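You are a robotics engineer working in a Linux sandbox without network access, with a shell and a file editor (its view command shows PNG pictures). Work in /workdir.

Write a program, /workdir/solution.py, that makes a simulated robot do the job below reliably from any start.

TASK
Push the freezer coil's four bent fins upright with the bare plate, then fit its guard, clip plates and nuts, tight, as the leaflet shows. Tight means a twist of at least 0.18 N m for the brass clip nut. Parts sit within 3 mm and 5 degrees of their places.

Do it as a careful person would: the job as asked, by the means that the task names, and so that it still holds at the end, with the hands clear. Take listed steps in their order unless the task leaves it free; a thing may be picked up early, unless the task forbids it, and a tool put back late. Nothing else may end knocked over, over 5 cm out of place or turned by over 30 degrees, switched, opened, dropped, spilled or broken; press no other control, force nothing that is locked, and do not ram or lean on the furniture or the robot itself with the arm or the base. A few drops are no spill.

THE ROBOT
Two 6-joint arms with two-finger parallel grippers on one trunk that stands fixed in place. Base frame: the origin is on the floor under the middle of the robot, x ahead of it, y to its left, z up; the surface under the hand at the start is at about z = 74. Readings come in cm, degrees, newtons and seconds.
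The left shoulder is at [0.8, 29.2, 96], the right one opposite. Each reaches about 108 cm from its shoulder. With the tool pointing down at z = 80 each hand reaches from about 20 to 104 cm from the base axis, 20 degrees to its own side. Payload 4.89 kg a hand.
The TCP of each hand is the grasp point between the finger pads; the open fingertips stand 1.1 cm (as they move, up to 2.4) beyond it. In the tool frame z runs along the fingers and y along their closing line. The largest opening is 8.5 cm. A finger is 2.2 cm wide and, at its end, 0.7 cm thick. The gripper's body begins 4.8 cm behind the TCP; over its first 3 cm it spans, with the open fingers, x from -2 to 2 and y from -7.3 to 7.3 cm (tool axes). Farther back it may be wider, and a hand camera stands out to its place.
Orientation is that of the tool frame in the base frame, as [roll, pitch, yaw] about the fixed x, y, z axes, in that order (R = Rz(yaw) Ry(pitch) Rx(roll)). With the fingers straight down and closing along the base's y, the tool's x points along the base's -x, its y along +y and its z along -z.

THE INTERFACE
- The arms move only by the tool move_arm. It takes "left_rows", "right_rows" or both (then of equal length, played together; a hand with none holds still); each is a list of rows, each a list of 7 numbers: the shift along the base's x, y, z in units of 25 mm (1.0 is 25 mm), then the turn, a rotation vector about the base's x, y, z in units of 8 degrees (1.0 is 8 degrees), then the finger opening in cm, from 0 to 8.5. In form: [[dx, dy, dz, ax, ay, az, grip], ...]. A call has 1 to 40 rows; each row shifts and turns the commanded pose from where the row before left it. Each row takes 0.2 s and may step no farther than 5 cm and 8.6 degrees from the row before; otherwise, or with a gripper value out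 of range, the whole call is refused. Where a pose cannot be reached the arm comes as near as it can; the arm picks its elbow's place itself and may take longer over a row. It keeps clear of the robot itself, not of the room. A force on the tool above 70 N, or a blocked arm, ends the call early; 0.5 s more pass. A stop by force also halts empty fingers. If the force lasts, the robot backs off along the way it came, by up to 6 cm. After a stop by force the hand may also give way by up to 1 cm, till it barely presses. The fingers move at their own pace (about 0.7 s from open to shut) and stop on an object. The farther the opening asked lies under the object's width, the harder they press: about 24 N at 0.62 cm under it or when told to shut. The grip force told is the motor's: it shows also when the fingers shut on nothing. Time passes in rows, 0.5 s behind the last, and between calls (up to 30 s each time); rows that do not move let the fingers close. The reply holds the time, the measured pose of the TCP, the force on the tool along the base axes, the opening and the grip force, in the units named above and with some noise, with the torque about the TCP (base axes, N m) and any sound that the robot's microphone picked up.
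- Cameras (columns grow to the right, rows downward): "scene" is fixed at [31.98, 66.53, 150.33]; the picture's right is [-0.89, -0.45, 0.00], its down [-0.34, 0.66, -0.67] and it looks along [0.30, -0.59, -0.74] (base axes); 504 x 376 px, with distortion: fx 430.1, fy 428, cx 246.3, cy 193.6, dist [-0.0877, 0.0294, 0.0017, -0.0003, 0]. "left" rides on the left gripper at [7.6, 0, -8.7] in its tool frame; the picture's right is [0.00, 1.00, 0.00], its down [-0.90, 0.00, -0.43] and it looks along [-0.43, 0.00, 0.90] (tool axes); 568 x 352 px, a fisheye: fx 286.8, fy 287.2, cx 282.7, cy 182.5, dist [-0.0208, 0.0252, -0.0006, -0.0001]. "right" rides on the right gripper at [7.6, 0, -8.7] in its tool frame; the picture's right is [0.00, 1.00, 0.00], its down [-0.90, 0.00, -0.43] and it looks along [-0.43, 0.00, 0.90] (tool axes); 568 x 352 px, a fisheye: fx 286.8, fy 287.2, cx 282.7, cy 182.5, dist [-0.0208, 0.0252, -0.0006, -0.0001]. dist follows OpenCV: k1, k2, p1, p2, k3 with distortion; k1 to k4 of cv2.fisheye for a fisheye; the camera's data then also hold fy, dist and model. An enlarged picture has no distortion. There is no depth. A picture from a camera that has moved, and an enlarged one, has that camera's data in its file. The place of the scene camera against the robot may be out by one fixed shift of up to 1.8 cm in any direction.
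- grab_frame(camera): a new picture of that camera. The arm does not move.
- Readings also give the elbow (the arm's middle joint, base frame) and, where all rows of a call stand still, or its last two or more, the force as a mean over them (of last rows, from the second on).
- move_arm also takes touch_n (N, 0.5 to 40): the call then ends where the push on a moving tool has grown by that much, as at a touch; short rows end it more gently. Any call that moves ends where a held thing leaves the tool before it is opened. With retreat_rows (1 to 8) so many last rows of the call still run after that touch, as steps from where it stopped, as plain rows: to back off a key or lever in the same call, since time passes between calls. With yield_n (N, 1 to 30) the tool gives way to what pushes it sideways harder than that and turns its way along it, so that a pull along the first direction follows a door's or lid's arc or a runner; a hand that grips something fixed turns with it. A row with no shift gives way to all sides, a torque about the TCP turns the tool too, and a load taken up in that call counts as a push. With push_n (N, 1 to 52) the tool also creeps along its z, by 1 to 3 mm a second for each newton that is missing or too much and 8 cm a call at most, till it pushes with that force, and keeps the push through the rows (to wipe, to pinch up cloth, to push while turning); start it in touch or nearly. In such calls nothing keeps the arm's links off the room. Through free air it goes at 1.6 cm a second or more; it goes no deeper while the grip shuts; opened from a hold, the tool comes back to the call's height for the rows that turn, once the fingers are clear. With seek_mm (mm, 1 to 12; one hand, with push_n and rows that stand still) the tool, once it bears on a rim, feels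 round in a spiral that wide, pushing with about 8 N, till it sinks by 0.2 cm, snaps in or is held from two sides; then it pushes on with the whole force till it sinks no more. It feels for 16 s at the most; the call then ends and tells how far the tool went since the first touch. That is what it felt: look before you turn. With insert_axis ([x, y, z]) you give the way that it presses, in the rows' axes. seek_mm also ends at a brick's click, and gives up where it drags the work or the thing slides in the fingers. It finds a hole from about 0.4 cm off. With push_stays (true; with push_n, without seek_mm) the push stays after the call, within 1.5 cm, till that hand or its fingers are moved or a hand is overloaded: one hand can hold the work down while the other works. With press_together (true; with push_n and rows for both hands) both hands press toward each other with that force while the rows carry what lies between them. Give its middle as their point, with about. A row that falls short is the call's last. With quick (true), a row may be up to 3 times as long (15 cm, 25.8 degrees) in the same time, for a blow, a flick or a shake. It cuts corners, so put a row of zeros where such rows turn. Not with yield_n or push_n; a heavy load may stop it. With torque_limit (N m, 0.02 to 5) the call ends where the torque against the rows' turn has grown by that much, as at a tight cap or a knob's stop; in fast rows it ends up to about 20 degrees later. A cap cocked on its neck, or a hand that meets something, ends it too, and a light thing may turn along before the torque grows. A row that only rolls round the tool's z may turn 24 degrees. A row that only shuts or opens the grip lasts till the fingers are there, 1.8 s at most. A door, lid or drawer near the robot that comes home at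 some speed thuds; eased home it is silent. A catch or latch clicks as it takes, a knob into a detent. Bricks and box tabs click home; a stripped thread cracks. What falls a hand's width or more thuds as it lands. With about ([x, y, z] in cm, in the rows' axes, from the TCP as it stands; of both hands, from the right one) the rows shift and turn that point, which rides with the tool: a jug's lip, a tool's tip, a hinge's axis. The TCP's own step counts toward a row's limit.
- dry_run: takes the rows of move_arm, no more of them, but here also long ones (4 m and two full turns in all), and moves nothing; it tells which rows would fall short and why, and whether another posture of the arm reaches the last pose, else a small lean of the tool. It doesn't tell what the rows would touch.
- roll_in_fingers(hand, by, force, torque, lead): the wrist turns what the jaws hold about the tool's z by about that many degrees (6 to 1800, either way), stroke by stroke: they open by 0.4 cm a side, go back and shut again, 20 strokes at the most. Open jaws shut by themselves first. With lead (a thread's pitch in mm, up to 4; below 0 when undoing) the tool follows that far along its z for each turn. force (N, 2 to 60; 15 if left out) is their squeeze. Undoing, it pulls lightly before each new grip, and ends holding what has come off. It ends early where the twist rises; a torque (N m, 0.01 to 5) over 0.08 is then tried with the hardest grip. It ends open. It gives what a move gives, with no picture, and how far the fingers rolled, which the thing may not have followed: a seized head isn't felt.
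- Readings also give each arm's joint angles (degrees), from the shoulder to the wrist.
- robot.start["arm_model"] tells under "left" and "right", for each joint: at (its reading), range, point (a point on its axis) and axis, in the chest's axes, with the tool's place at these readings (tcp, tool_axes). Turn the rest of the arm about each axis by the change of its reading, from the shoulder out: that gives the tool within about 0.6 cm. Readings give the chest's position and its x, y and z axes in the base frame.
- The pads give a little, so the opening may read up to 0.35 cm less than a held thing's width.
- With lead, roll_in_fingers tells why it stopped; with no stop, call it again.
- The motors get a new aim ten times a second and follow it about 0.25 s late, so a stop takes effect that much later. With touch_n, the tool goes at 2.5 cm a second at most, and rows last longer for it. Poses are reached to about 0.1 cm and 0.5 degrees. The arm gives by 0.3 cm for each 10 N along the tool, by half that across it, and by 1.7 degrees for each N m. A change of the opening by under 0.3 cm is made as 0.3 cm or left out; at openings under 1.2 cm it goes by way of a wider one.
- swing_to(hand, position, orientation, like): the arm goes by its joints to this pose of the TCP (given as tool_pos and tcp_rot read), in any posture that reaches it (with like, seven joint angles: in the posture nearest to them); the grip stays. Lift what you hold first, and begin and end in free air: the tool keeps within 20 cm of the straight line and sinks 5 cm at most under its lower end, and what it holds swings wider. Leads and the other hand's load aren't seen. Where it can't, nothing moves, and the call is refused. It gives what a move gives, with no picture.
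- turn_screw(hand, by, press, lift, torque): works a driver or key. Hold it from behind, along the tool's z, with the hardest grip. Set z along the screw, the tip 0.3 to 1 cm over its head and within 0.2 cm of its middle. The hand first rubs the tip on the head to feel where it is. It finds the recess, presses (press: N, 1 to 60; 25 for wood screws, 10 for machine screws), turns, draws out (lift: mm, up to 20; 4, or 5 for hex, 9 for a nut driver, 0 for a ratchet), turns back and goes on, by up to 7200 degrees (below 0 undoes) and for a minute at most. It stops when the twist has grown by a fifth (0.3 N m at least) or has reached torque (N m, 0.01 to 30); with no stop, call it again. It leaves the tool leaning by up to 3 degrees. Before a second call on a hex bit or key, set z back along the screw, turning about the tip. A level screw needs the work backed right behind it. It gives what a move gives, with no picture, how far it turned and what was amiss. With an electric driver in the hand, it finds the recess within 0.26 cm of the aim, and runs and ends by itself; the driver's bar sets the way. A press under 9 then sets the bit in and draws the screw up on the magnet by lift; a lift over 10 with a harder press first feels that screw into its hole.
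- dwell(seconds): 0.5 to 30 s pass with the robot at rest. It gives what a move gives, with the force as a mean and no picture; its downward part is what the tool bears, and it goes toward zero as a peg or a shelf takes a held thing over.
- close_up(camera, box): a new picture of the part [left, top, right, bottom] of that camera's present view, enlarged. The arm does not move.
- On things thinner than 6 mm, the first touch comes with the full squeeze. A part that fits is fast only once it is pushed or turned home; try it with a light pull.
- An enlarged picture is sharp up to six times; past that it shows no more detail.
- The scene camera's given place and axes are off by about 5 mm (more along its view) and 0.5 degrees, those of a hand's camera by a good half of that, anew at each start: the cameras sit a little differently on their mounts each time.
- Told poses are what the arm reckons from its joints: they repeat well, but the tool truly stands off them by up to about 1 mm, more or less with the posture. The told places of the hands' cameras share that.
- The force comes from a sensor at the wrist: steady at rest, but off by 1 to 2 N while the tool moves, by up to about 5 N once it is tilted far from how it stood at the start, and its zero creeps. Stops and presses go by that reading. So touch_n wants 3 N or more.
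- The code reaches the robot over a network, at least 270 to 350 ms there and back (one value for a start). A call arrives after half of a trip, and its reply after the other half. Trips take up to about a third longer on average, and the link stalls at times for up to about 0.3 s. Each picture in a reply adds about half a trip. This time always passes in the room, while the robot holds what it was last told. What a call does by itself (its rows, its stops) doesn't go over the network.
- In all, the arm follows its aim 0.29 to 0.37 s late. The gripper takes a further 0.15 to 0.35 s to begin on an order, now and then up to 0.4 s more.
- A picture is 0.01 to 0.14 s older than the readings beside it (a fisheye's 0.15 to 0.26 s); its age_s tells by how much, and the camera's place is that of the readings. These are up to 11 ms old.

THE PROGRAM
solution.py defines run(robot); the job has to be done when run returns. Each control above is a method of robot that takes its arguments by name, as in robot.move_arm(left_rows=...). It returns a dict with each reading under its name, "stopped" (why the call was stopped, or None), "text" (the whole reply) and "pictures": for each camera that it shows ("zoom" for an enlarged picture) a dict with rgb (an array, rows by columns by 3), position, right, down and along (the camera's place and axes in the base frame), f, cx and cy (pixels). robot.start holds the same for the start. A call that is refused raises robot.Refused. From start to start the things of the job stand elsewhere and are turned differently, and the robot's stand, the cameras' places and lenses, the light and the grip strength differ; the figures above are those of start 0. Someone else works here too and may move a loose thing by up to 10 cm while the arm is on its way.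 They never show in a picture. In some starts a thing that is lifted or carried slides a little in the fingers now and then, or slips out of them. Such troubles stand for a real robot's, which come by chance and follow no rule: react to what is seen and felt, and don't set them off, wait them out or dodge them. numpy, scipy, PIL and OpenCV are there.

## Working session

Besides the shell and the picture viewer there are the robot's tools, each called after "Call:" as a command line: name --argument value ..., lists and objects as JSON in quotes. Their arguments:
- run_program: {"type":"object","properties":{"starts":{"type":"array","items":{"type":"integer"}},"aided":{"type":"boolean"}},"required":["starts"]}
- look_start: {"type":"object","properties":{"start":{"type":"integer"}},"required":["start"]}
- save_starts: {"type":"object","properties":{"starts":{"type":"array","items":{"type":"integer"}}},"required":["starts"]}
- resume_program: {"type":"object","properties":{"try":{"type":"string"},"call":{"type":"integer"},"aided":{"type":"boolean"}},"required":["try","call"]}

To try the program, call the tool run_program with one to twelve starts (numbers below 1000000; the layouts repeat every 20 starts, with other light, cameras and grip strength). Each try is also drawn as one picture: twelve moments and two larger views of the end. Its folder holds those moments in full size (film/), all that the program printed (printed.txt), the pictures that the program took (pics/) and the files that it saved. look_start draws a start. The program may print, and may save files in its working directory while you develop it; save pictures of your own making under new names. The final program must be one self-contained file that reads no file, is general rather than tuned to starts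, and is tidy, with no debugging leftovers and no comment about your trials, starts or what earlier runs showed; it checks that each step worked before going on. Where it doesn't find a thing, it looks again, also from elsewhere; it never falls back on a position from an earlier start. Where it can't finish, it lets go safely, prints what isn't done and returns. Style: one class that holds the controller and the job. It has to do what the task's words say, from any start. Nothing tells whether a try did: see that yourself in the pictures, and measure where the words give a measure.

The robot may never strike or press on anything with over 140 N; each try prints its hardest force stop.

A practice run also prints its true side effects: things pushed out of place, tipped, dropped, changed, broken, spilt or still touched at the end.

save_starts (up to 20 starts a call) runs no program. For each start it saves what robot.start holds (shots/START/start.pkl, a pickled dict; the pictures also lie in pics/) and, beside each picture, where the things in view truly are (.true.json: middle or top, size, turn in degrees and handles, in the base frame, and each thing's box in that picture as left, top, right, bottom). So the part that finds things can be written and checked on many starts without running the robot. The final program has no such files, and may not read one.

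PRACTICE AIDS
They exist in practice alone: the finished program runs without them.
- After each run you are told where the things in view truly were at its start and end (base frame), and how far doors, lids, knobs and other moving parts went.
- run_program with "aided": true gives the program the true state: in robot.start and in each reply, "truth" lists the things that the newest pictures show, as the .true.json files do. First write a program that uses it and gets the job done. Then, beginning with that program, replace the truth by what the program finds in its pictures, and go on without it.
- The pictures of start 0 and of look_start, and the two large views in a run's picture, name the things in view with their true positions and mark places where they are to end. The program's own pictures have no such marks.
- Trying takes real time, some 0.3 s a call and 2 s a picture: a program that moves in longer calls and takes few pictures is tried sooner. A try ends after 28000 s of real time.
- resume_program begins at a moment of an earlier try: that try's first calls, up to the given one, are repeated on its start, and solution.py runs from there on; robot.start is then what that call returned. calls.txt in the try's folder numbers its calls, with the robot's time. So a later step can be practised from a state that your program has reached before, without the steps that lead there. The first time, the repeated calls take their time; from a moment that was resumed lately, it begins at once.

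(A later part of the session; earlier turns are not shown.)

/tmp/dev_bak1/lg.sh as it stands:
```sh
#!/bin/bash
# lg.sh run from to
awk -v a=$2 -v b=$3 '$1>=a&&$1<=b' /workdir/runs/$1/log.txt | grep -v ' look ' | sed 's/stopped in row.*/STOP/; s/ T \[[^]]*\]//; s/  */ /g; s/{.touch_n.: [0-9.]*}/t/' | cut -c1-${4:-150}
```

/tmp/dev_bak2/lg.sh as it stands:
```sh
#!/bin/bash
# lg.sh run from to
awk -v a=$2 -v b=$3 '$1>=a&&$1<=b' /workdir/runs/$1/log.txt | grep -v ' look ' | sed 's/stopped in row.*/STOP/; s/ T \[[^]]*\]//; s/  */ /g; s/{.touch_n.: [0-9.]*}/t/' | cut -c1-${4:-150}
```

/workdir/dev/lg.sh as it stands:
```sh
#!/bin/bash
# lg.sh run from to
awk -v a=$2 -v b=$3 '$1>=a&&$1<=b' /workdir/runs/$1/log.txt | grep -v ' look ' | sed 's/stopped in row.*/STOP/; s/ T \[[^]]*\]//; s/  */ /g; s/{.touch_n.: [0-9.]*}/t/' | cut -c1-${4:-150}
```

```bash
cd /workdir && cat dev/p7_nuts.py; cat dev/off.py; cat /tmp/full.py
```

```text
    # ---- Finding nuts

    def measure_cast(self, view):
        """Learns the camera's colour cast from what is nearly grey in a picture."""
        colours = view["rgb"][::4, ::4].reshape(-1, 3)
        tints = np.log(colours[(colours.min(1) > 40) & (colours.max(1) < 220)] + 10)
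        tints -= tints[:, 1:2]
        for spread in (0.2, 0.15, 0.1, 0.07):
            near = norm(tints - self.cast, axis=1) < spread
            if near.any():
                self.cast = np.median(tints[near], 0)

    def brass_patches(self, view, plane, half, cell, level):
        """The rims of the brass-coloured patches of about a nut's size, as points on a plane."""
        def disc(size):
            return cv2.getStructuringElement(cv2.MORPH_ELLIPSE, (int(size / cell) | 1,) * 2)

        def rims(mask):
            return cv2.findContours(mask, cv2.RETR_EXTERNAL, cv2.CHAIN_APPROX_NONE)[0]

        image, valid = self.plan_view(view, plane, (half, half), cell)
        image = cv2.GaussianBlur(image, (0, 0), 0.8)
        red, green, blue = (np.log(image + 10) - self.cast).transpose(2, 0, 1)
        brass = green - blue - np.maximum(1.4 * (red - green), 0.55 * (green - red)) > level
        _, labels, stats, _ = cv2.connectedComponentsWithStats(np.uint8((image[..., 1] > 200) & (red < green + 0.12)))
        glare = (stats[labels, cv2.CC_STAT_AREA] * cell ** 2 < 7) & (labels > 0)
        mask = cv2.morphologyEx(np.uint8((brass | glare) & valid), cv2.MORPH_CLOSE, disc(0.1))
        cv2.drawContours(mask, rims(mask), -1, 1, cv2.FILLED)
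        patches = []
        for rim in rims(cv2.morphologyEx(mask, cv2.MORPH_OPEN, disc(0.45))):
            sides = np.array(cv2.minAreaRect(rim)[1]) * cell
            left, top, width, height = cv2.boundingRect(rim)
            if 1.2 < sides.min() and 2 < sides.max() < 5 and brass[top:top + height, left:left + width].mean() > 0.04:
                patches.append(carry(plane, np.c_[rim[:, 0] * cell - half, np.zeros(len(rim))]))
        return patches

    def poses_from_rims(self, views, rims):
        """Poses of a nut that may explain its rims in some pictures: the best, that one flipped, and standing."""
        ways = np.array(ring(1, 0, 36))[1:, :2].T
        middle = np.vstack(rims).mean(0)
        extents = [(self.project(view, rim)[0] @ ways).max(0) for view, rim in zip(views, rims)]
        pixels = [self.project(view, middle)[1] / view["f"] for view in views]

        def misses(step, start):
            hull = carry(start @ nudge(np.r_[step, 0]), NUT_HULL)
            return np.concatenate([((self.project(view, hull)[0] @ ways).max(0) - extent) * pixel
                                   for view, extent, pixel in zip(views, extents, pixels)])

        def solve(start):
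            answer = least_squares(misses, np.zeros(5), loss="soft_l1", f_scale=0.03, x_scale=[1, 1, 1, 40, 40],
                                   max_nfev=25, args=(start,))
            return start @ nudge(np.r_[answer.x, 0]), abs(answer.fun).mean()

        nut, miss = min((solve(frame(*middle, yaw, pitch)) for yaw in (0, 90, 180, 270) for pitch in (20, 70, 120)),
                        key=lambda answer: answer[1])
        flipped, flipped_miss = solve(nut @ frame(roll=180))
        return [nut, frame(*nut[:3, 3])] + [flipped] * int(flipped_miss < miss + 0.015)

    def fit_nut_end(self, views, nut):
        """Fits the end of a nut that faces the cameras. A nut that nearly stands is taken to stand."""
        facing = [(inv(nut) @ view["camera"])[2, 3] for view in views]
        side = np.sign(max(facing, key=abs))
        views = [view for view, height in zip(views, facing) if side * height > 4] or views
        model = NUT.outline if side > 0 else NUT_BACK
        nut, share = self.fit(views, model, nut, (0.2, 0.2, 0.2, 5, 5, 0.01), (0.3, 0.2, 0.1))
        if tilt_of(nut) < 5:
            return self.fit(views, model, frame(*nut[:3, 3]), (0.1, 0.1, 0.1, 0.01, 0.01, 0.01), (0.1,))
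        return nut, share

    def nut_in(self, views, spot):
        """The pose of the nut that two pictures show near a spot, or None."""
        found = [(None, 0.6)]
        for level in (0.16, 0.25, 0.35):
            patches = [self.brass_patches(view, frame(*spot), 4.0, 0.03, level) for view in views]
            if all(patches) and max(share for _, share in found) < 0.9:
                rims = [min(rims, key=lambda rim: norm(rim.mean(0) - spot)) for rims in patches]
                found += [self.fit_nut_end(views, nut) for nut in self.poses_from_rims(views, rims)]
        return max(found, key=lambda answer: answer[1])[0]

    def measure_nut(self, spot):
        """Looks at a spot from two free sides. Returns the pose of the nut there, or None."""
        def cost(yaw):
            pose = self.within_reach("right", self.view_pose(spot, 29, yaw_of(self.coil["right"]) + yaw, 6, 24))
            sight = np.linspace(spot, carry(pose, CAMERA), 20)[2:]
            return self.awkwardness("right", pose, NUT.opening) + 2 * self.overlap("right", sight, 1.5)

        yaws = sorted(range(-150, 151, 15), key=cost)
        yaws = yaws[0], next(yaw for yaw in yaws if abs(wrap(yaw - yaws[0])) >= 75)
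        points = spot + np.array(rectangle(3.2, 3.2))
        return self.nut_in([self.visit("right", points, 29, yaw, 6, 24, 90) for yaw in yaws], spot)

    def find_nut(self, taken):
        """The pose of a nut that is not on one of the taken studs."""
        coil = self.coil["right"]
        self.set_grip("right", NUT.opening)
        for x, y in self.lost + NUT.lookouts:
            view = self.visit("right", carry(coil @ frame(x, y, -6), rectangle(14, 14)), 34, 0, 0, 8, 95)
            self.measure_cast(view)
            for z in (BOARD_TOP + 1, 1.2):
                for rim in self.brass_patches(view, coil @ frame(x, y, z), 18, 0.08, 0.28):
                    spot = rim.mean(0)
                    place = carry(inv(coil), spot)
                    on_coil = (abs(place[:2]) < (11, 15.5)).all()
                    fitted = any(norm((place - stud[:3, 3])[:2]) < 2 for stud in taken)
                    if on_coil == (z > 0) and place[0] > -23 and not fitted:
                        nut = self.measure_nut(spot)
                        if nut is not None:
                            return nut
        raise Unfinished("no loose nut was found")

    # ---- Fitting nuts

    def plan_nut(self, nut):
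        """How to grip a nut, and where to set it down first if it cannot go straight to a stud."""
        def hold(spin, lean):
            return frame(z=0.3, yaw=spin) @ frame(pitch=lean) @ frame(z=1.45) @ DOWN

        def easiest(place, lean):
            poses = [place @ hold(spin, lean) for spin in range(0, 360, 10)]
            costs = [self.awkwardness("right", pose, NUT.opening) if pose[2, 2] < -0.3 else np.inf for pose in poses]
            return min(costs), poses[np.argmin(costs)]

        plans = []
        if tilt_of(nut) < 1:
            cost, grasp = easiest(nut, 0)
            plans.append((cost - 1.5, grasp, None))
        for lean in range(-140, 141, 10):
            cost, grasp = easiest(nut, lean)
            for extra, rest in ((0, self.coil["right"] @ NUT_REST), (8, self.coil["right"] @ NUT_SIDE_REST)):
                if cost < np.inf:
                    rest_cost, release = easiest(rest, lean)
                    plans.append((cost + rest_cost + extra, grasp, release))
        cost, grasp, release = min(plans, key=lambda plan: plan[0])
        self.log("plan", round(cost, 2), "tilt", tilt_of(nut), "at", (inv(self.coil["right"]) @ nut)[:3, 3], "grasp z", grasp[:3, 2], yaw_of(grasp), release is not None and (release[:3, 2], yaw_of(release)))
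        return grasp, release

    def take_nut(self, taken):
        """Picks up a nut along its axis; one that lies awkwardly is first stood on a clip plate's pad."""
        nut = self.find_nut(taken)
        for _ in range(4):
            grasp, release = self.plan_nut(nut)
            self.travel("right", grasp @ frame(z=-4), 88.5)
            self.pick(NUT, nut, grasp)
            if release is None:
                return
            spot = (release @ self.held)[:3, 3]
            self.travel("right", frame(z=1.2) @ release, 88.5)
            self.move("right", frame(z=-0.4) @ release, 1.0, touch_n=3.5)
            self.release("right", NUT.opening)
            nut = self.measure_nut(spot)
            if nut is None:
                raise Unfinished("a nut did not stay where it was set down")
        raise Unfinished("a nut could not be stood upright")

    def start_nut(self, seat):
        """Sets the held nut on the tip of a stud."""
        def over(height):
            tool = seat @ frame(z=height) @ DOWN
            return frame(*carry(seat, (0, 0, height)) - (tool @ self.held)[:3, 3]) @ tool

        self.travel("right", over(1.8), 88.5)
        for height in (1.8, 1.4):
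            self.sight_held()
            self.go("right", over(height), 4)
        short = self.lower("right", over(0.6), 0.6)
        self.log("nut short", short)

    def nut_height(self, seat, guess):
        """How high above its seat the right camera sees a nut on a stud, or None."""
        expected = seat @ frame(z=guess)
        view = self.look("right", corners(expected, NUT.outline))
        nut, share = self.fit([view], NUT.outline, expected, (0.03, 0.03, 0.5, 1, 1, 0.01), (0.5, 0.25, 0.1))
        return (inv(seat) @ nut)[2, 3] if share > 0.5 else None

    def visit_stud(self, number):
        """Goes over a stud. Returns its nut's seat, and how high above that a nut is seen, if any."""
        seat = self.coil["right"] @ STUDS[number] @ NUT_SEAT
        self.set_grip("right", NUT.opening)
        self.travel("right", seat @ frame(z=6) @ DOWN)
        return seat, self.nut_height(seat, 0.3)

    def roll_nut(self, seat, height, turns, torque):
        """Screws a nut on or back. Returns its new height, and whether the twist rose to the torque."""
        self.state = self.robot.roll_in_fingers(hand="right", by=360 * turns, lead=turns / abs(turns), torque=torque)
        firm = "twist" in (self.state["stopped"] or "")
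        self.aim["right"], self.grip["right"] = self.tool("right"), self.opening("right")
        self.release("right", NUT.opening, 0)
        height = self.nut_height(seat, max(0, height - 0.08 * turns))
        if height is None:
            raise Unfinished("the nut came off its stud")
        self.go("right", seat @ frame(z=height + 1.75) @ DOWN, 3)
        self.log("nut height", height, firm)
        return height, firm

    def fit_nut(self, number):
        self.check_coil("right")
        seat, height = self.visit_stud(number)
        if height is None:
            self.take_nut(STUDS[:number])
            self.start_nut(seat)
            height = 0.6
        else:
            self.lower("right", seat @ frame(z=height + 1.75) @ DOWN, 0, 2.5)
        for torque in NUT_TORQUES:
            height, firm = self.roll_nut(seat, height, 3, torque)
            if firm and height < 0.22:
                self.tight.add(number)
                break
            if firm:
                height, _ = self.roll_nut(seat, height, -1, 2 * torque)
        self.release("right", NUT.opening)

    def nut_tight(self, number):
        height = self.visit_stud(number)[1] if number in self.tight else None
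        return height is not None and height < 0.3

import sys,os; sys.path.insert(0,'/workdir/dev'); os.chdir('/workdir')
import glob,pickle,time
src=''.join(open(f).read() for f in sorted(glob.glob('/workdir/dev/p[0-9]_*.py')))
exec(compile(src,'core','exec'))
from truth import things,start
from mont import mont
np.set_printoptions(precision=2,suppress=True,linewidth=170)
class Fake:
    def __init__(s,st): s.start=st
def startview(F,st,h):
    p=st['pictures'][h];f=250.;c=np.array([360,200.])
    K=np.array([[p['f'],0,p['cx']],[0,p['fy'],p['cy']],[0,0,1]])
    m=cv2.fisheye.initUndistortRectifyMap(K,np.array(p['dist']),np.eye(3),np.array([[f,0,c[0]],[0,f,c[1]],[0,0,1]]),(720,380),cv2.CV_32FC1)
    cam=np.eye(4);cam[:3]=np.column_stack([p[k] for k in('right','down','along','position')]);cam[:3,:3]=Rotation.from_matrix(cam[:3,:3]).as_matrix()
    return dict(hand=h,tool=F.tool(h),opening=8.5,camera=cam,rgb=cv2.remap(p['rgb'],*m,cv2.INTER_LINEAR,borderMode=cv2.BORDER_REPLICATE).astype(np.float32),f=f,centre=c)
def overlay(F,view,model,pose,scale=1,im=None,col=(255,0,255),gamma=1):
    if im is None: im=cv2.resize((255*(view['rgb']/255)**gamma).astype(np.uint8),None,fx=scale,fy=scale,interpolation=cv2.INTER_CUBIC)
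    a,b=(((F.project(view,carry(pose,e))[0]+.5)*scale-.5) for e in(model[:,:3],model[:,3:6]))
    v=F.visible(view,carry(pose,(model[:,:3]+model[:,3:6])/2))
    for p,q,k in zip(a,b,v):
        if k and max(abs(p).max(),abs(q).max())<1e4: cv2.line(im,tuple(((p*.8+q*.2)*16).astype(int)),tuple(((q*.8+p*.2)*16).astype(int)),col,1,cv2.LINE_AA,4)
    return im
def loadview(d,n):
    v=pickle.load(open(f'/workdir/runs/{d}/v{n:03d}.pkl','rb')); v['rgb']=cv2.imdecode(v['rgb'],1).astype(np.float32); return v
def fitter(v=None):
    F=CoilFitter(Fake(start(0)))
    if v is not None: F.mount[v['hand']]=v['mount']
    return F
def fits(d,n):
    out=[]
    try:
        f=open(f'/workdir/runs/{d}/f{n:03d}.pkl','rb')
        while True: out.append(pickle.load(f))
    except (EOFError,FileNotFoundError): return out
def show(items,cols=3,out='/tmp/a.png',scale=1,over=True,gamma=1):
    ims=[]
    for d,n in items:
        v=loadview(d,n);F=fitter(v);im=(255*(v['rgb']/255)**gamma).astype(np.uint8)
        if over:
            last={}
            for name,m,P in fits(d,n): last[name]=(m,P)
            for m,P in last.values(): im=overlay(F,v,m,P,im=im)
        ims.append(im)
    mont(ims,out,cols,scale,[f'{d} {n}' for d,n in items])
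def rect(v,plane,half,cell,gamma=1,grid=1):
    im=fitter(v).plan_view(v,plane,half,cell)[0]; im=(255*(im/255)**gamma).astype(np.uint8).copy()
    if grid:
        xs=np.arange(-(half[0]//grid)*grid,half[0],grid);ys=np.arange(-(half[1]//grid)*grid,half[1],grid)
        for a in xs:
            x=int(round((a+half[0])/cell)); cv2.putText(im,f'{a:g}',(x+1,10),0,.33,(255,0,0))
            for b in ys: cv2.drawMarker(im,(x,int(round((b+half[1])/cell))),(255,0,0),0,3)
        for b in ys: cv2.putText(im,f'{b:g}',(0,int(round((b+half[1])/cell))-1),0,.33,(255,0,0))
    return im

def run(robot): dev_run(robot)
```

```bash
cd /workdir && ls runs | tail -40 | tr '\n' ' '; echo; for d in runs/*/; do if grep -q "left the tool" $d/log.txt 2>/dev/null; then echo == $d; grep -n "left the tool" $d/log.txt | sed 's/ T \[[^]]*\]//; s/  */ /g' | cut -c1-260; fi; done
```

```text
007_start5 007_start7 008_start7 009_start7 010_start7 011_start0 011_start7 012_start0 013_start0 014_start23 014_start25 014_start26 014_start27 014_start28 014_start34 014_start35 014_start37 014_start38 014_start39 015_start43 015_start45 015_start47 015_start48 015_start54 015_start55 015_start57 015_start59 016_start60 016_start61 016_start62 016_start64 016_start65 016_start66 016_start69 016_start70 016_start71 016_start76 017_start4 018_start71 018_start87 
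== runs/015_start43/
244:189 390s . move r [ 77.03 -21.35 82.45] [-179.7 -0.4 -176.2] F [0.2, 0.2, -1.0] op 3.79 0.0 stopped in row 7 (right hand): the held thing left the tool; the commanded pose is now the measured one ['stopped in row 7 (right hand): the held thing left the too
267:207 425s . move r [ 77.01 -21.29 88.5 ] [-179.7 -0.3 -176.2] F [0.3, -0.3, -0.4] op 3.79 0.1 stopped in row 5 (right hand): the held thing left the tool; the commanded pose is now the measured one ['stopped in row 5 (right hand): the held thing left the to
== runs/015_start55/
319:249 499s . move r [ 64.85 -15.17 88.53] [ 179.5 -0.1 -166.1] F [0.1, 0.2, 0.0] op 3.8 0.1 stopped in row 9 (right hand): the held thing left the tool; the commanded pose is now the measured one ['stopped in row 9 (right hand): the held thing left the tool;
== runs/015_start59/
240:184 388s . move r [54.66 11.18 88.53] [-179.4 0.6 -170. ] F [-0.6, -0.1, 0.5] op 3.56 0.1 stopped in row 12 (right hand): the held thing left the tool; the commanded pose is now the measured one ['stopped in row 12 (right hand): the held thing left the too
241:184 391s MISHAP the right hand did not arrive (stopped in row 12 (right hand): the held thing left the tool; the commanded pose is now the measured one)
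598:427 837s . move r [56.71 6.35 86.18] [-179.8 -2.7 -168.4] F [-1.1, 0.3, -0.3] op 3.64 0.1 stopped in row 4 (right hand): the held thing left the tool; the commanded pose is now the measured one ['stopped in row 4 (right hand): the held thing left the tool;
== runs/016_start64/
120:94 187s . move r [ 53.04 -20.06 87.38] [179.9 -0.3 -91.2] F [0.3, -0.1, 0.5] op 3.76 0.0 stopped in row 4 (right hand): the held thing left the tool; the commanded pose is now the measured one ['stopped in row 4 (right hand): the held thing left the tool; 
== runs/016_start76/
142:112 232s . move l [42.99 31.66 80.41] [179.9 0.7 105.3] F [0.4, -1.0, -0.6] op 0.0 20.7 stopped in row 7 (left hand): the held thing left the tool; the commanded pose is now the measured one ['stopped in row 7 (left hand): the held thing left the tool; the
== runs/018_start71/
298:240 504s . move r [48.97 11.62 88.51] [-179.6 0.5 174.9] F [-0.7, -0.2, 0.3] op 3.73 0.0 stopped in row 13 (right hand): the held thing left the tool; the commanded pose is now the measured one ['stopped in row 13 (right hand): the held thing left the tool
376:300 636s . move r [51.58 -8.57 87.7 ] [-179.9 0.1 -98.9] F [0.6, -0.3, 0.5] op 3.73 0.1 stopped in row 8 (right hand): the held thing left the tool; the commanded pose is now the measured one ['stopped in row 8 (right hand): the held thing left the tool; t
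== runs/018_start87/
132:102 212s . move r [41.33 0.62 93.61] [ 179.4 -0.3 -171.6] F [-0.3, 0.6, -0.3] op 0.0 21.8 stopped in row 8 (right hand): the held thing left the tool; the commanded pose is now the measured one ['stopped in row 8 (right hand): the held thing left the tool;
```

```bash
cd /workdir && cat /tmp/g.py; ls runs/018_*/ | head -20; cat runs/018_*71*/printed.txt | cut -c1-400 | head -40
```

```text
import glob,re
for f in sorted(glob.glob('/workdir/runs/0*/log.txt')):
    hold={'l':0,'r':0}
    for l in open(f):
        m=re.search(r'\. (?:move|roll) (\w) .* op ([-\d.]+) ([\d.]+)',l)
        if m: hold[m.group(1)]=float(m.group(3))>8 and float(m.group(2))>0.1
        m=re.search(r'fit (GUARD|CLIP|NUT_FACE|NUT|BARE_PLATE) .*share ([\d.]+).*step \[([^\]]*)\] \[([^\]]*)\]',l)
        if m and any(hold.values()):
            d=[float(x) for x in m.group(3).split()];r=[float(x) for x in m.group(4).split()]
            if max(map(abs,d))>0.22 or max(map(abs,r))>3: print(f.split('/')[-2],l.split()[0],m.group(1),m.group(2),d,r)
        if 'left the tool' in l and ' . ' in l: print(f.split('/')[-2],l.split()[0],'LEFT',re.search(r'op [\d.]+',l).group(0))
runs/018_start71/:
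calls.txt
ck_1.txt
ck_2.txt
ck_3.txt
ck_4.txt
ck_5.txt
ck_6.txt
ck_7.txt
ck_8.txt
f002.pkl
f003.pkl
f004.pkl
f005.pkl
f006.pkl
f007.pkl
f008.pkl
f009.pkl
f010.pkl
f011.pkl
Mishap: the bare plate did not go back into its slot.
Mishap: a part slipped out of the fingers.
Mishap: a part slipped out of the fingers.
The job is done.
463 1327.8
```

```bash
cd /workdir && dev/lg.sh 018_start71 228 241 170; echo; dev/lg.sh 018_start71 292 301 170; echo; dev/lg.sh 016_start64 88 95 170; echo; dev/lg.sh 015_start55 243 250 170; echo; dev/lg.sh 015_start59 178 185 170;
```

```text
228 479s . move r [ 49.77 -22.06 85.98] [180. 0.1 171.3] F [-0.5, 0.7, 0.5] op 1.6 0.1 
229 482s fit CLIP [47] share 0.90 at [ 46.53 -21.49 77.81] yaw -8.81 step [0.04 0.03 0.07] [-0.23 0.15 -0.04] 
230 482s . move r [ 49.77 -22.05 86. ] [180. 0.1 171.3] F [-0.6, 0.7, 0.6] op 5.6 0.1 
231 485s . move r [ 49.83 -21.95 83.05] [180. 0.1 171.3] F [-0.2, 0.0, 0.7] op 5.6 0.0 
232 486s . move r t [ 49.82 -22. 80.09] [180. 0.1 171.3] F [-0.3, 0.1, 0.7] op 5.6 0.1 
233 489s . move r [ 49.81 -22. 80.1 ] [180. 0.1 171.3] F [-0.6, 0.2, 1.4] op 4.39 32.9 
234 491s . move r [ 49.84 -21.95 82.62] [180. 0.1 171.3] F [-0.6, -0.4, -0.4] op 4.39 32.7 
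235 494s fit CLIP [48] share 0.73 at [ 46.52 -21.43 80.32] yaw -8.81 step [-0.04 0. -0.01] [ 0.05 0.11 -0. ] 
236 494s . move r [ 48.76 -26.44 82.71] [-180. 0.5 -98.7] F [-0.8, 1.0, -0.7] op 4.39 32.7 
237 498s . move r [ 48.73 -26.42 87.69] [-180. 0.5 -98.7] F [0.2, -0.3, -0.8] op 4.39 33.0 
238 500s . move r [51.55 -8.63 87.67] [-180. 0.5 -98.7] F [-0.5, 0.1, 0.0] op 4.39 32.6 
239 503s . move r [51.54 -8.64 88.51] [-180. 0.5 -98.7] F [-0.1, 0.5, -0.7] op 4.39 33.6 
240 504s . move r [48.97 11.62 88.51] [-179.6 0.5 174.9] F [-0.7, -0.2, 0.3] op 3.73 0.0 STOP
240 508s MISHAP a part slipped out of the fingers
241 508s . move r [49. 11.6 88.56] [-179.7 0.5 174.8] F [-0.8, -0.1, 0.3] op 5.17 0.1 

292 618s . move r [ 48.49 -30.9 86. ] [-179.8 0. 171.2] F [0.4, 0.0, 0.0] op 5.63 0.1 
293 620s . move r [ 48.49 -30.87 83.11] [-179.8 -0.2 171.2] F [-0.4, -0.1, -0.6] op 5.63 0.0 
294 622s . move r t [ 48.49 -30.87 80.07] [-179.8 -0.2 171.2] F [0.1, 0.6, 0.3] op 5.6 0.1 
295 625s . move r [ 48.49 -30.87 80.09] [-179.8 -0.2 171.2] F [0.1, 0.6, 0.0] op 4.39 33.4 
296 627s . move r [ 48.53 -30.88 82.53] [-179.8 -0.2 171.2] F [0.1, -0.5, -0.8] op 4.39 32.9 
297 629s fit CLIP [63] share 0.80 at [ 45.15 -30.35 80.24] yaw -8.89 step [-0.03 0.05 0.01] [ 0.09 -0.07 -0.07] 
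298 629s . move r [ 48.76 -26.35 82.69] [-179.9 -0.1 -98.9] F [0.1, -0.3, -0.4] op 4.39 33.1 
299 634s . move r [ 48.76 -26.34 87.65] [-179.9 -0.1 -98.9] F [0.7, 0.0, -1.0] op 4.39 33.7 
300 636s . move r [51.58 -8.57 87.7 ] [-179.9 0.1 -98.9] F [0.6, -0.3, 0.5] op 3.73 0.1 STOP
300 638s MISHAP a part slipped out of the fingers
301 638s . move r [51.58 -8.57 87.69] [-179.9 0. -98.9] F [0.3, -0.3, 0.4] op 5.11 0.1 

88 172s . move r [ 53.33 -24.42 81.97] [-180. -0.3 179.2] F [0.2, -0.1, 0.6] op 5.64 0.0 
89 174s . move r t [ 53.33 -24.43 79.95] [-180. -0.3 179.2] F [0.2, -0.2, 0.4] op 5.64 0.0 
90 176s . move r [ 53.33 -24.43 79.96] [-180. -0.3 179.2] F [0.3, -0.3, 1.0] op 4.4 16.8 
91 179s . move r [ 53.34 -24.38 82.47] [-180. -0.3 179.2] F [0.1, 0.2, -0.3] op 4.4 16.7 
92 181s . move r [ 52.92 -28.98 82.44] [180. 0. -91.1] F [0.4, 0.4, -0.1] op 4.4 17.6 
93 185s . move r [ 52.91 -28.99 87.41] [180. 0. -91.1] F [-0.1, 0.0, -0.8] op 4.4 17.3 
94 187s . move r [ 53.04 -20.06 87.38] [179.9 -0.3 -91.2] F [0.3, -0.1, 0.5] op 3.76 0.0 STOP
95 189s . move r [ 53.04 -20.04 87.38] [179.9 -0.3 -91.2] F [0.1, 0.0, 0.4] op 8.53 0.1 

243 487s . move r [ 75.04 -31.28 81.88] [-179.8 -0.5 -166.1] F [0.3, -0.3, 0.5] op 5.56 0.0 
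244 489s . move r t [ 75.06 -31.27 79.86] [-179.8 -0.5 -166.1] F [0.5, -0.4, 0.6] op 5.56 0.0 
245 491s . move r [ 75.06 -31.28 79.87] [-179.8 -0.4 -166.1] F [0.5, -0.4, 0.5] op 4.39 19.2 
246 494s . move r [ 75.08 -31.3 82.38] [-179.8 -0.4 -166.1] F [0.1, -0.1, -1.2] op 4.39 19.2 
247 496s fit CLIP [52] share 0.82 at [ 71.44 -32.24 80.27] yaw 13.95 step [ 0.01 -0.02 -0.01] [-0.53 -0.08 -0.02] 
248 496s . move r [ 75.07 -31.29 88.53] [-179.8 -0.4 -166.1] F [0.0, -0.2, -1.1] op 4.39 19.2 
249 499s . move r [ 64.85 -15.17 88.53] [ 179.5 -0.1 -166.1] F [0.1, 0.2, 0.0] op 3.8 0.1 STOP
250 502s . move r [ 64.85 -15.18 86.01] [ 179.5 -0.1 -166.1] F [0.5, -0.7, 0.3] op 3.8 0.1 

178 376s . move r [ 66.11 -19.76 81.81] [-179.6 0.1 -170. ] F [-0.5, -0.3, 0.8] op 5.6 0.1 
179 378s . move r t [ 66.12 -19.76 79.83] [-179.6 0.1 -170. ] F [-0.8, -0.1, 0.6] op 5.6 0.0 
180 380s . move r [ 66.11 -19.76 79.84] [-179.6 0.1 -170. ] F [-1.0, 0.3, 0.7] op 4.4 17.6 
181 382s . move r [ 66.11 -19.76 82.33] [-179.6 0.1 -170. ] F [-0.6, 0.2, -1.3] op 4.4 18.0 
182 385s fit CLIP [41] share 0.79 at [ 62.47 -20.37 80.23] yaw 10.07 step [-0. 0.01 0.01] [0.31 0.09 0.08] 
183 385s . move r [ 66.07 -19.78 88.55] [-179.6 0. -170. ] F [-0.9, 0.6, 0.0] op 4.4 18.0 
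184 388s . move r [54.66 11.18 88.53] [-179.4 0.6 -170. ] F [-0.6, -0.1, 0.5] op 3.56 0.1 STOP
184 391s MISHAP the right hand did not arrive (STOP
185 391s . move r [54.67 11.17 88.54] [-179.3 0.6 -170. ] F [-0.7, 0.0, 0.2] op 4.96 0.1 
```

```bash
cd /workdir && dev/lg.sh 018_start87 84 106 170; cat runs/018_start87/printed.txt | tail -5 | cut -c1-300
```

```text
84 178s . move r [39.33 31.2 95.11] [ 170.6 9.5 -171.1] F [-1.0, -0.2, -0.4] op 0.2 21.3 
85 180s . move r [39.45 31.17 94.78] [ 170.6 9.5 -171.2] F [-0.3, 0.0, -0.3] op 0.2 21.4 
87 182s watch [0.74 0.62 0.44 0.35 0.21] [-0.14 -0.63 10.96] [ 1.8 -0.42 -0.09]
88 182s . move r [43.71 22.29 94.85] [ 178.1 -0.5 -171.2] F [-0.6, 0.0, -0.6] op 0.2 21.9 
89 185s . move r [43.69 22.28 93.67] [ 178.1 -0.5 -171.2] F [-0.1, 0.4, 0.1] op 0.2 21.8 
90 187s . move r t [43.75 22.3 91.7 ] [ 178.1 -0.5 -171.2] F [-0.1, 0.0, -0.4] op 0.2 21.9 
91 190s . move r [43.66 22.71 91.7 ] [ 178.3 -0.4 -171.2] F [0.0, -1.1, 0.2] op 0.2 21.3 
92 192s . move r t [47.42 23.24 91.68] [ 178.1 -0.5 -171.2] F [-0.8, 0.1, -0.2] op 0.2 21.4 
93 196s . move r [47.64 22.2 91.75] [ 177.7 -0.6 -171.2] F [-0.6, 4.6, -1.0] op 0.15 21.4 
94 199s . move r [47.5 22.75 91.71] [ 178.4 -0.6 -171.2] F [-0.5, -0.5, -1.0] op 0.2 21.5 
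95 201s . move r [47.5 22.75 95.21] [ 178.4 -0.6 -171.2] F [0.2, -0.4, -0.9] op 0.2 21.8 
96 203s . move r [39.34 31.27 95.21] [ 170.5 9.5 -171.4] F [-0.3, 1.3, -0.5] op 0.2 22.1 
97 206s . move r [39.37 31.28 94.78] [ 170.5 9.5 -171.4] F [0.1, 0.4, -0.9] op 0.2 21.4 
99 207s watch [0.76 0.65 0.44 0.33 0.27] [-0.15 -0.57 10.94] [ 1.69 -0.45 -0.08]
100 207s . move r [47.03 19.76 94.77] [ 177.3 -0.6 -171.2] F [-2.2, 4.3, -1.2] op 0.56 26.2 
101 211s . move r [47.14 19.83 94.71] [ 178.2 -0.4 -171.5] F [-1.8, 1.8, 19.5] op 0.6 26.4 
102 212s . move r [41.33 0.62 93.61] [ 179.4 -0.3 -171.6] F [-0.3, 0.6, -0.3] op 0.0 21.8 STOP
102 215s MISHAP a part slipped out of the fingers
103 215s . move r [41.34 0.6 93.62] [ 179.4 -0.4 -171.6] F [-0.1, 0.5, -0.4] op 1.4 0.1 
104 217s . move r [41.3 0.6 97.56] [ 179.4 -0.4 -171.6] F [-0.4, 0.5, -1.0] op 1.4 0.1 
105 219s . move r [ 41.37 0.59 104.6 ] [ 179.4 -0.4 -171.6] F [0.0, 0.0, -0.7] op 1.4 0.1 
106 222s . move l [ 40. 68.65 113.55] [-179.9 -0.1 180. ] F [0.4, -0.3, -0.3] op 8.53 0.1 
    found = sample(field, (a + b) / 2)
  File "solution.py", line 93, in sample
    values = cv2.remap(image, flat, None, cv2.INTER_LINEAR, borderMode=cv2.BORDER_REPLICATE)
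cv2.error: OpenCV(4.12.0) /io/opencv/modules/imgproc/src/imgwarp.cpp:1713: error: (-215:Assertion failed) dst.cols < SHRT_MAX && dst.rows < SHRT_MAX && src.cols < SHRT_MAX && src.rows < SHRT_MAX in function 'remap'
```

```bash
cd /workdir && grep -E "watch" runs/018_start71/log.txt runs/018_start87/log.txt | cut -c1-170; python3 /tmp/g.py; grep -E "fit (GUARD|NUT) " runs/018_start71/log.txt | cut -c1-170 | head -12
```

```text
runs/018_start71/log.txt:69 139s watch [0.67 0.59 0.45 0.29 0.33] [-0.02 -0.42 11.06] [ 0.11  0.26 -0.34]
runs/018_start71/log.txt:73 145s watch [0.71 0.59 0.39 0.32 0.23] [-0.05 -0.57 11.04] [ 1.68  0.68 -0.33]
runs/018_start71/log.txt:85 170s watch [0.67 0.56 0.38 0.38 0.24] [-0.08 -0.71 11.03] [ 2.28  0.61 -0.32]
runs/018_start71/log.txt:97 194s watch [0.7  0.61 0.38 0.38 0.24] [-0.08 -0.55 10.97] [ 1.63  0.59 -0.31]
runs/018_start71/log.txt:109 219s watch [0.71 0.56 0.42 0.36 0.23] [-0.07 -0.57 10.93] [ 1.63  0.55 -0.3 ]
runs/018_start71/log.txt:121 245s watch [0.7  0.59 0.39 0.35 0.23] [-0.06 -0.63 10.94] [ 1.81  0.61 -0.29]
runs/018_start87/log.txt:71 150s watch [0.77 0.65 0.52 0.39 0.29] [-0.14 -0.47 10.98] [ 0.29 -0.75  0.11]
runs/018_start87/log.txt:75 157s watch [0.74 0.61 0.44 0.36 0.23] [-0.12 -0.56 10.97] [ 1.55 -0.32  0.13]
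runs/018_start87/log.txt:87 182s watch [0.74 0.62 0.44 0.35 0.21] [-0.14 -0.63 10.96] [ 1.8  -0.42 -0.09]
runs/018_start87/log.txt:99 207s watch [0.76 0.65 0.44 0.33 0.27] [-0.15 -0.57 10.94] [ 1.69 -0.45 -0.08]
014_start26 180 CLIP 0.71 [-0.29, 0.02, 0.02] [-0.2, -2.23, 0.29]
014_start27 80 BARE_PLATE 0.29 [-0.09, -0.0, -0.31] [0.0, 0.68, 0.0]
014_start37 147 GUARD 0.76 [-0.03, 0.04, -0.26] [-0.0, 0.08, 0.03]
014_start39 72 BARE_PLATE 0.59 [0.23, 0.0, 0.08] [-0.0, -0.26, -0.0]
015_start43 189 LEFT op 3.79
015_start43 207 LEFT op 3.79
015_start47 252 CLIP 0.77 [-0.13, 0.01, 0.29] [0.41, 0.9, 0.54]
015_start47 281 CLIP 0.69 [-0.13, -0.04, 0.32] [0.43, 0.97, 0.78]
015_start47 309 CLIP 0.67 [-0.12, -0.04, 0.31] [0.44, 1.09, 0.7]
015_start47 338 CLIP 0.66 [-0.23, -0.02, 0.05] [0.43, -0.87, 0.26]
015_start47 373 CLIP 0.66 [-0.16, -0.05, 0.37] [0.6, 1.21, 0.72]
015_start55 249 LEFT op 3.8
015_start59 184 LEFT op 3.56
015_start59 427 LEFT op 3.64
016_start64 94 LEFT op 3.76
016_start76 112 LEFT op 0.0
018_start71 240 LEFT op 3.73
018_start71 300 LEFT op 3.73
018_start87 102 LEFT op 0.0
195 402s fit GUARD [38] share 0.83 at [51.41 26.42 75.06] yaw -98.64 step [-0.05  0.11 -0.03] [-0.19 -0.29 -0.03] 
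201 414s fit GUARD [39] share 0.86 at [51.37 26.39 77.59] yaw -98.58 step [ 0.03 -0.05  0.05] [0.04 0.05 0.06] 
205 422s fit GUARD [40] share 0.81 at [49.7  -0.26 83.84] yaw 171.36 step [ 0.01  0.   -0.01] [-0.15 -0.11 -0.06] 
207 424s fit GUARD [41] share 0.83 at [49.7  -0.27 83.14] yaw 171.39 step [0.01 0.03 0.01] [0.05 0.02 0.03] 
214 440s fit GUARD [42] share 0.97 at [49.74 -0.2  82.01] yaw -8.62 step [ 0.02  0.05 -0.02] [ 0.04 -0.15  0.01] 
343 732s fit NUT [74] share 0.17 at [45.59 12.95 83.92] yaw -8.81 step [-0.   -0.    0.49] [ 0.01 -0.38  0.  ] 
351 748s fit NUT [76, 77] share 1.00 at [33.3   3.01 76.09] yaw 93.29 step [ 0.01  0.   -0.  ] [3.39 2.3  0.  ] 
351 748s fit NUT [76, 77] share 1.00 at [33.28  3.01 76.09] yaw -0.00 step [-0.01 -0.    0.  ] [-0. -0. -0.] 
351 748s fit NUT [76, 77] share 1.00 at [33.29  3.01 76.09] yaw 0.00 step [-0.01  0.    0.  ] [ 0.18 -1.08 -0.  ] 
351 748s fit NUT [76, 77] share 1.00 at [33.28  3.01 76.09] yaw 0.00 step [-0.01 -0.    0.  ] [-0. -0.  0.] 
360 770s fit NUT [78] share 0.97 at [45.54 12.92 84.97] yaw -48.70 step [ 0.01 -0.07  0.06] [ 0.16 -0.16  0.  ] 
362 772s fit NUT [79] share 0.97 at [45.63 12.94 84.89] yaw -48.70 step [-0.02 -0.01  0.02] [0.08 0.18 0.  ] 
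```

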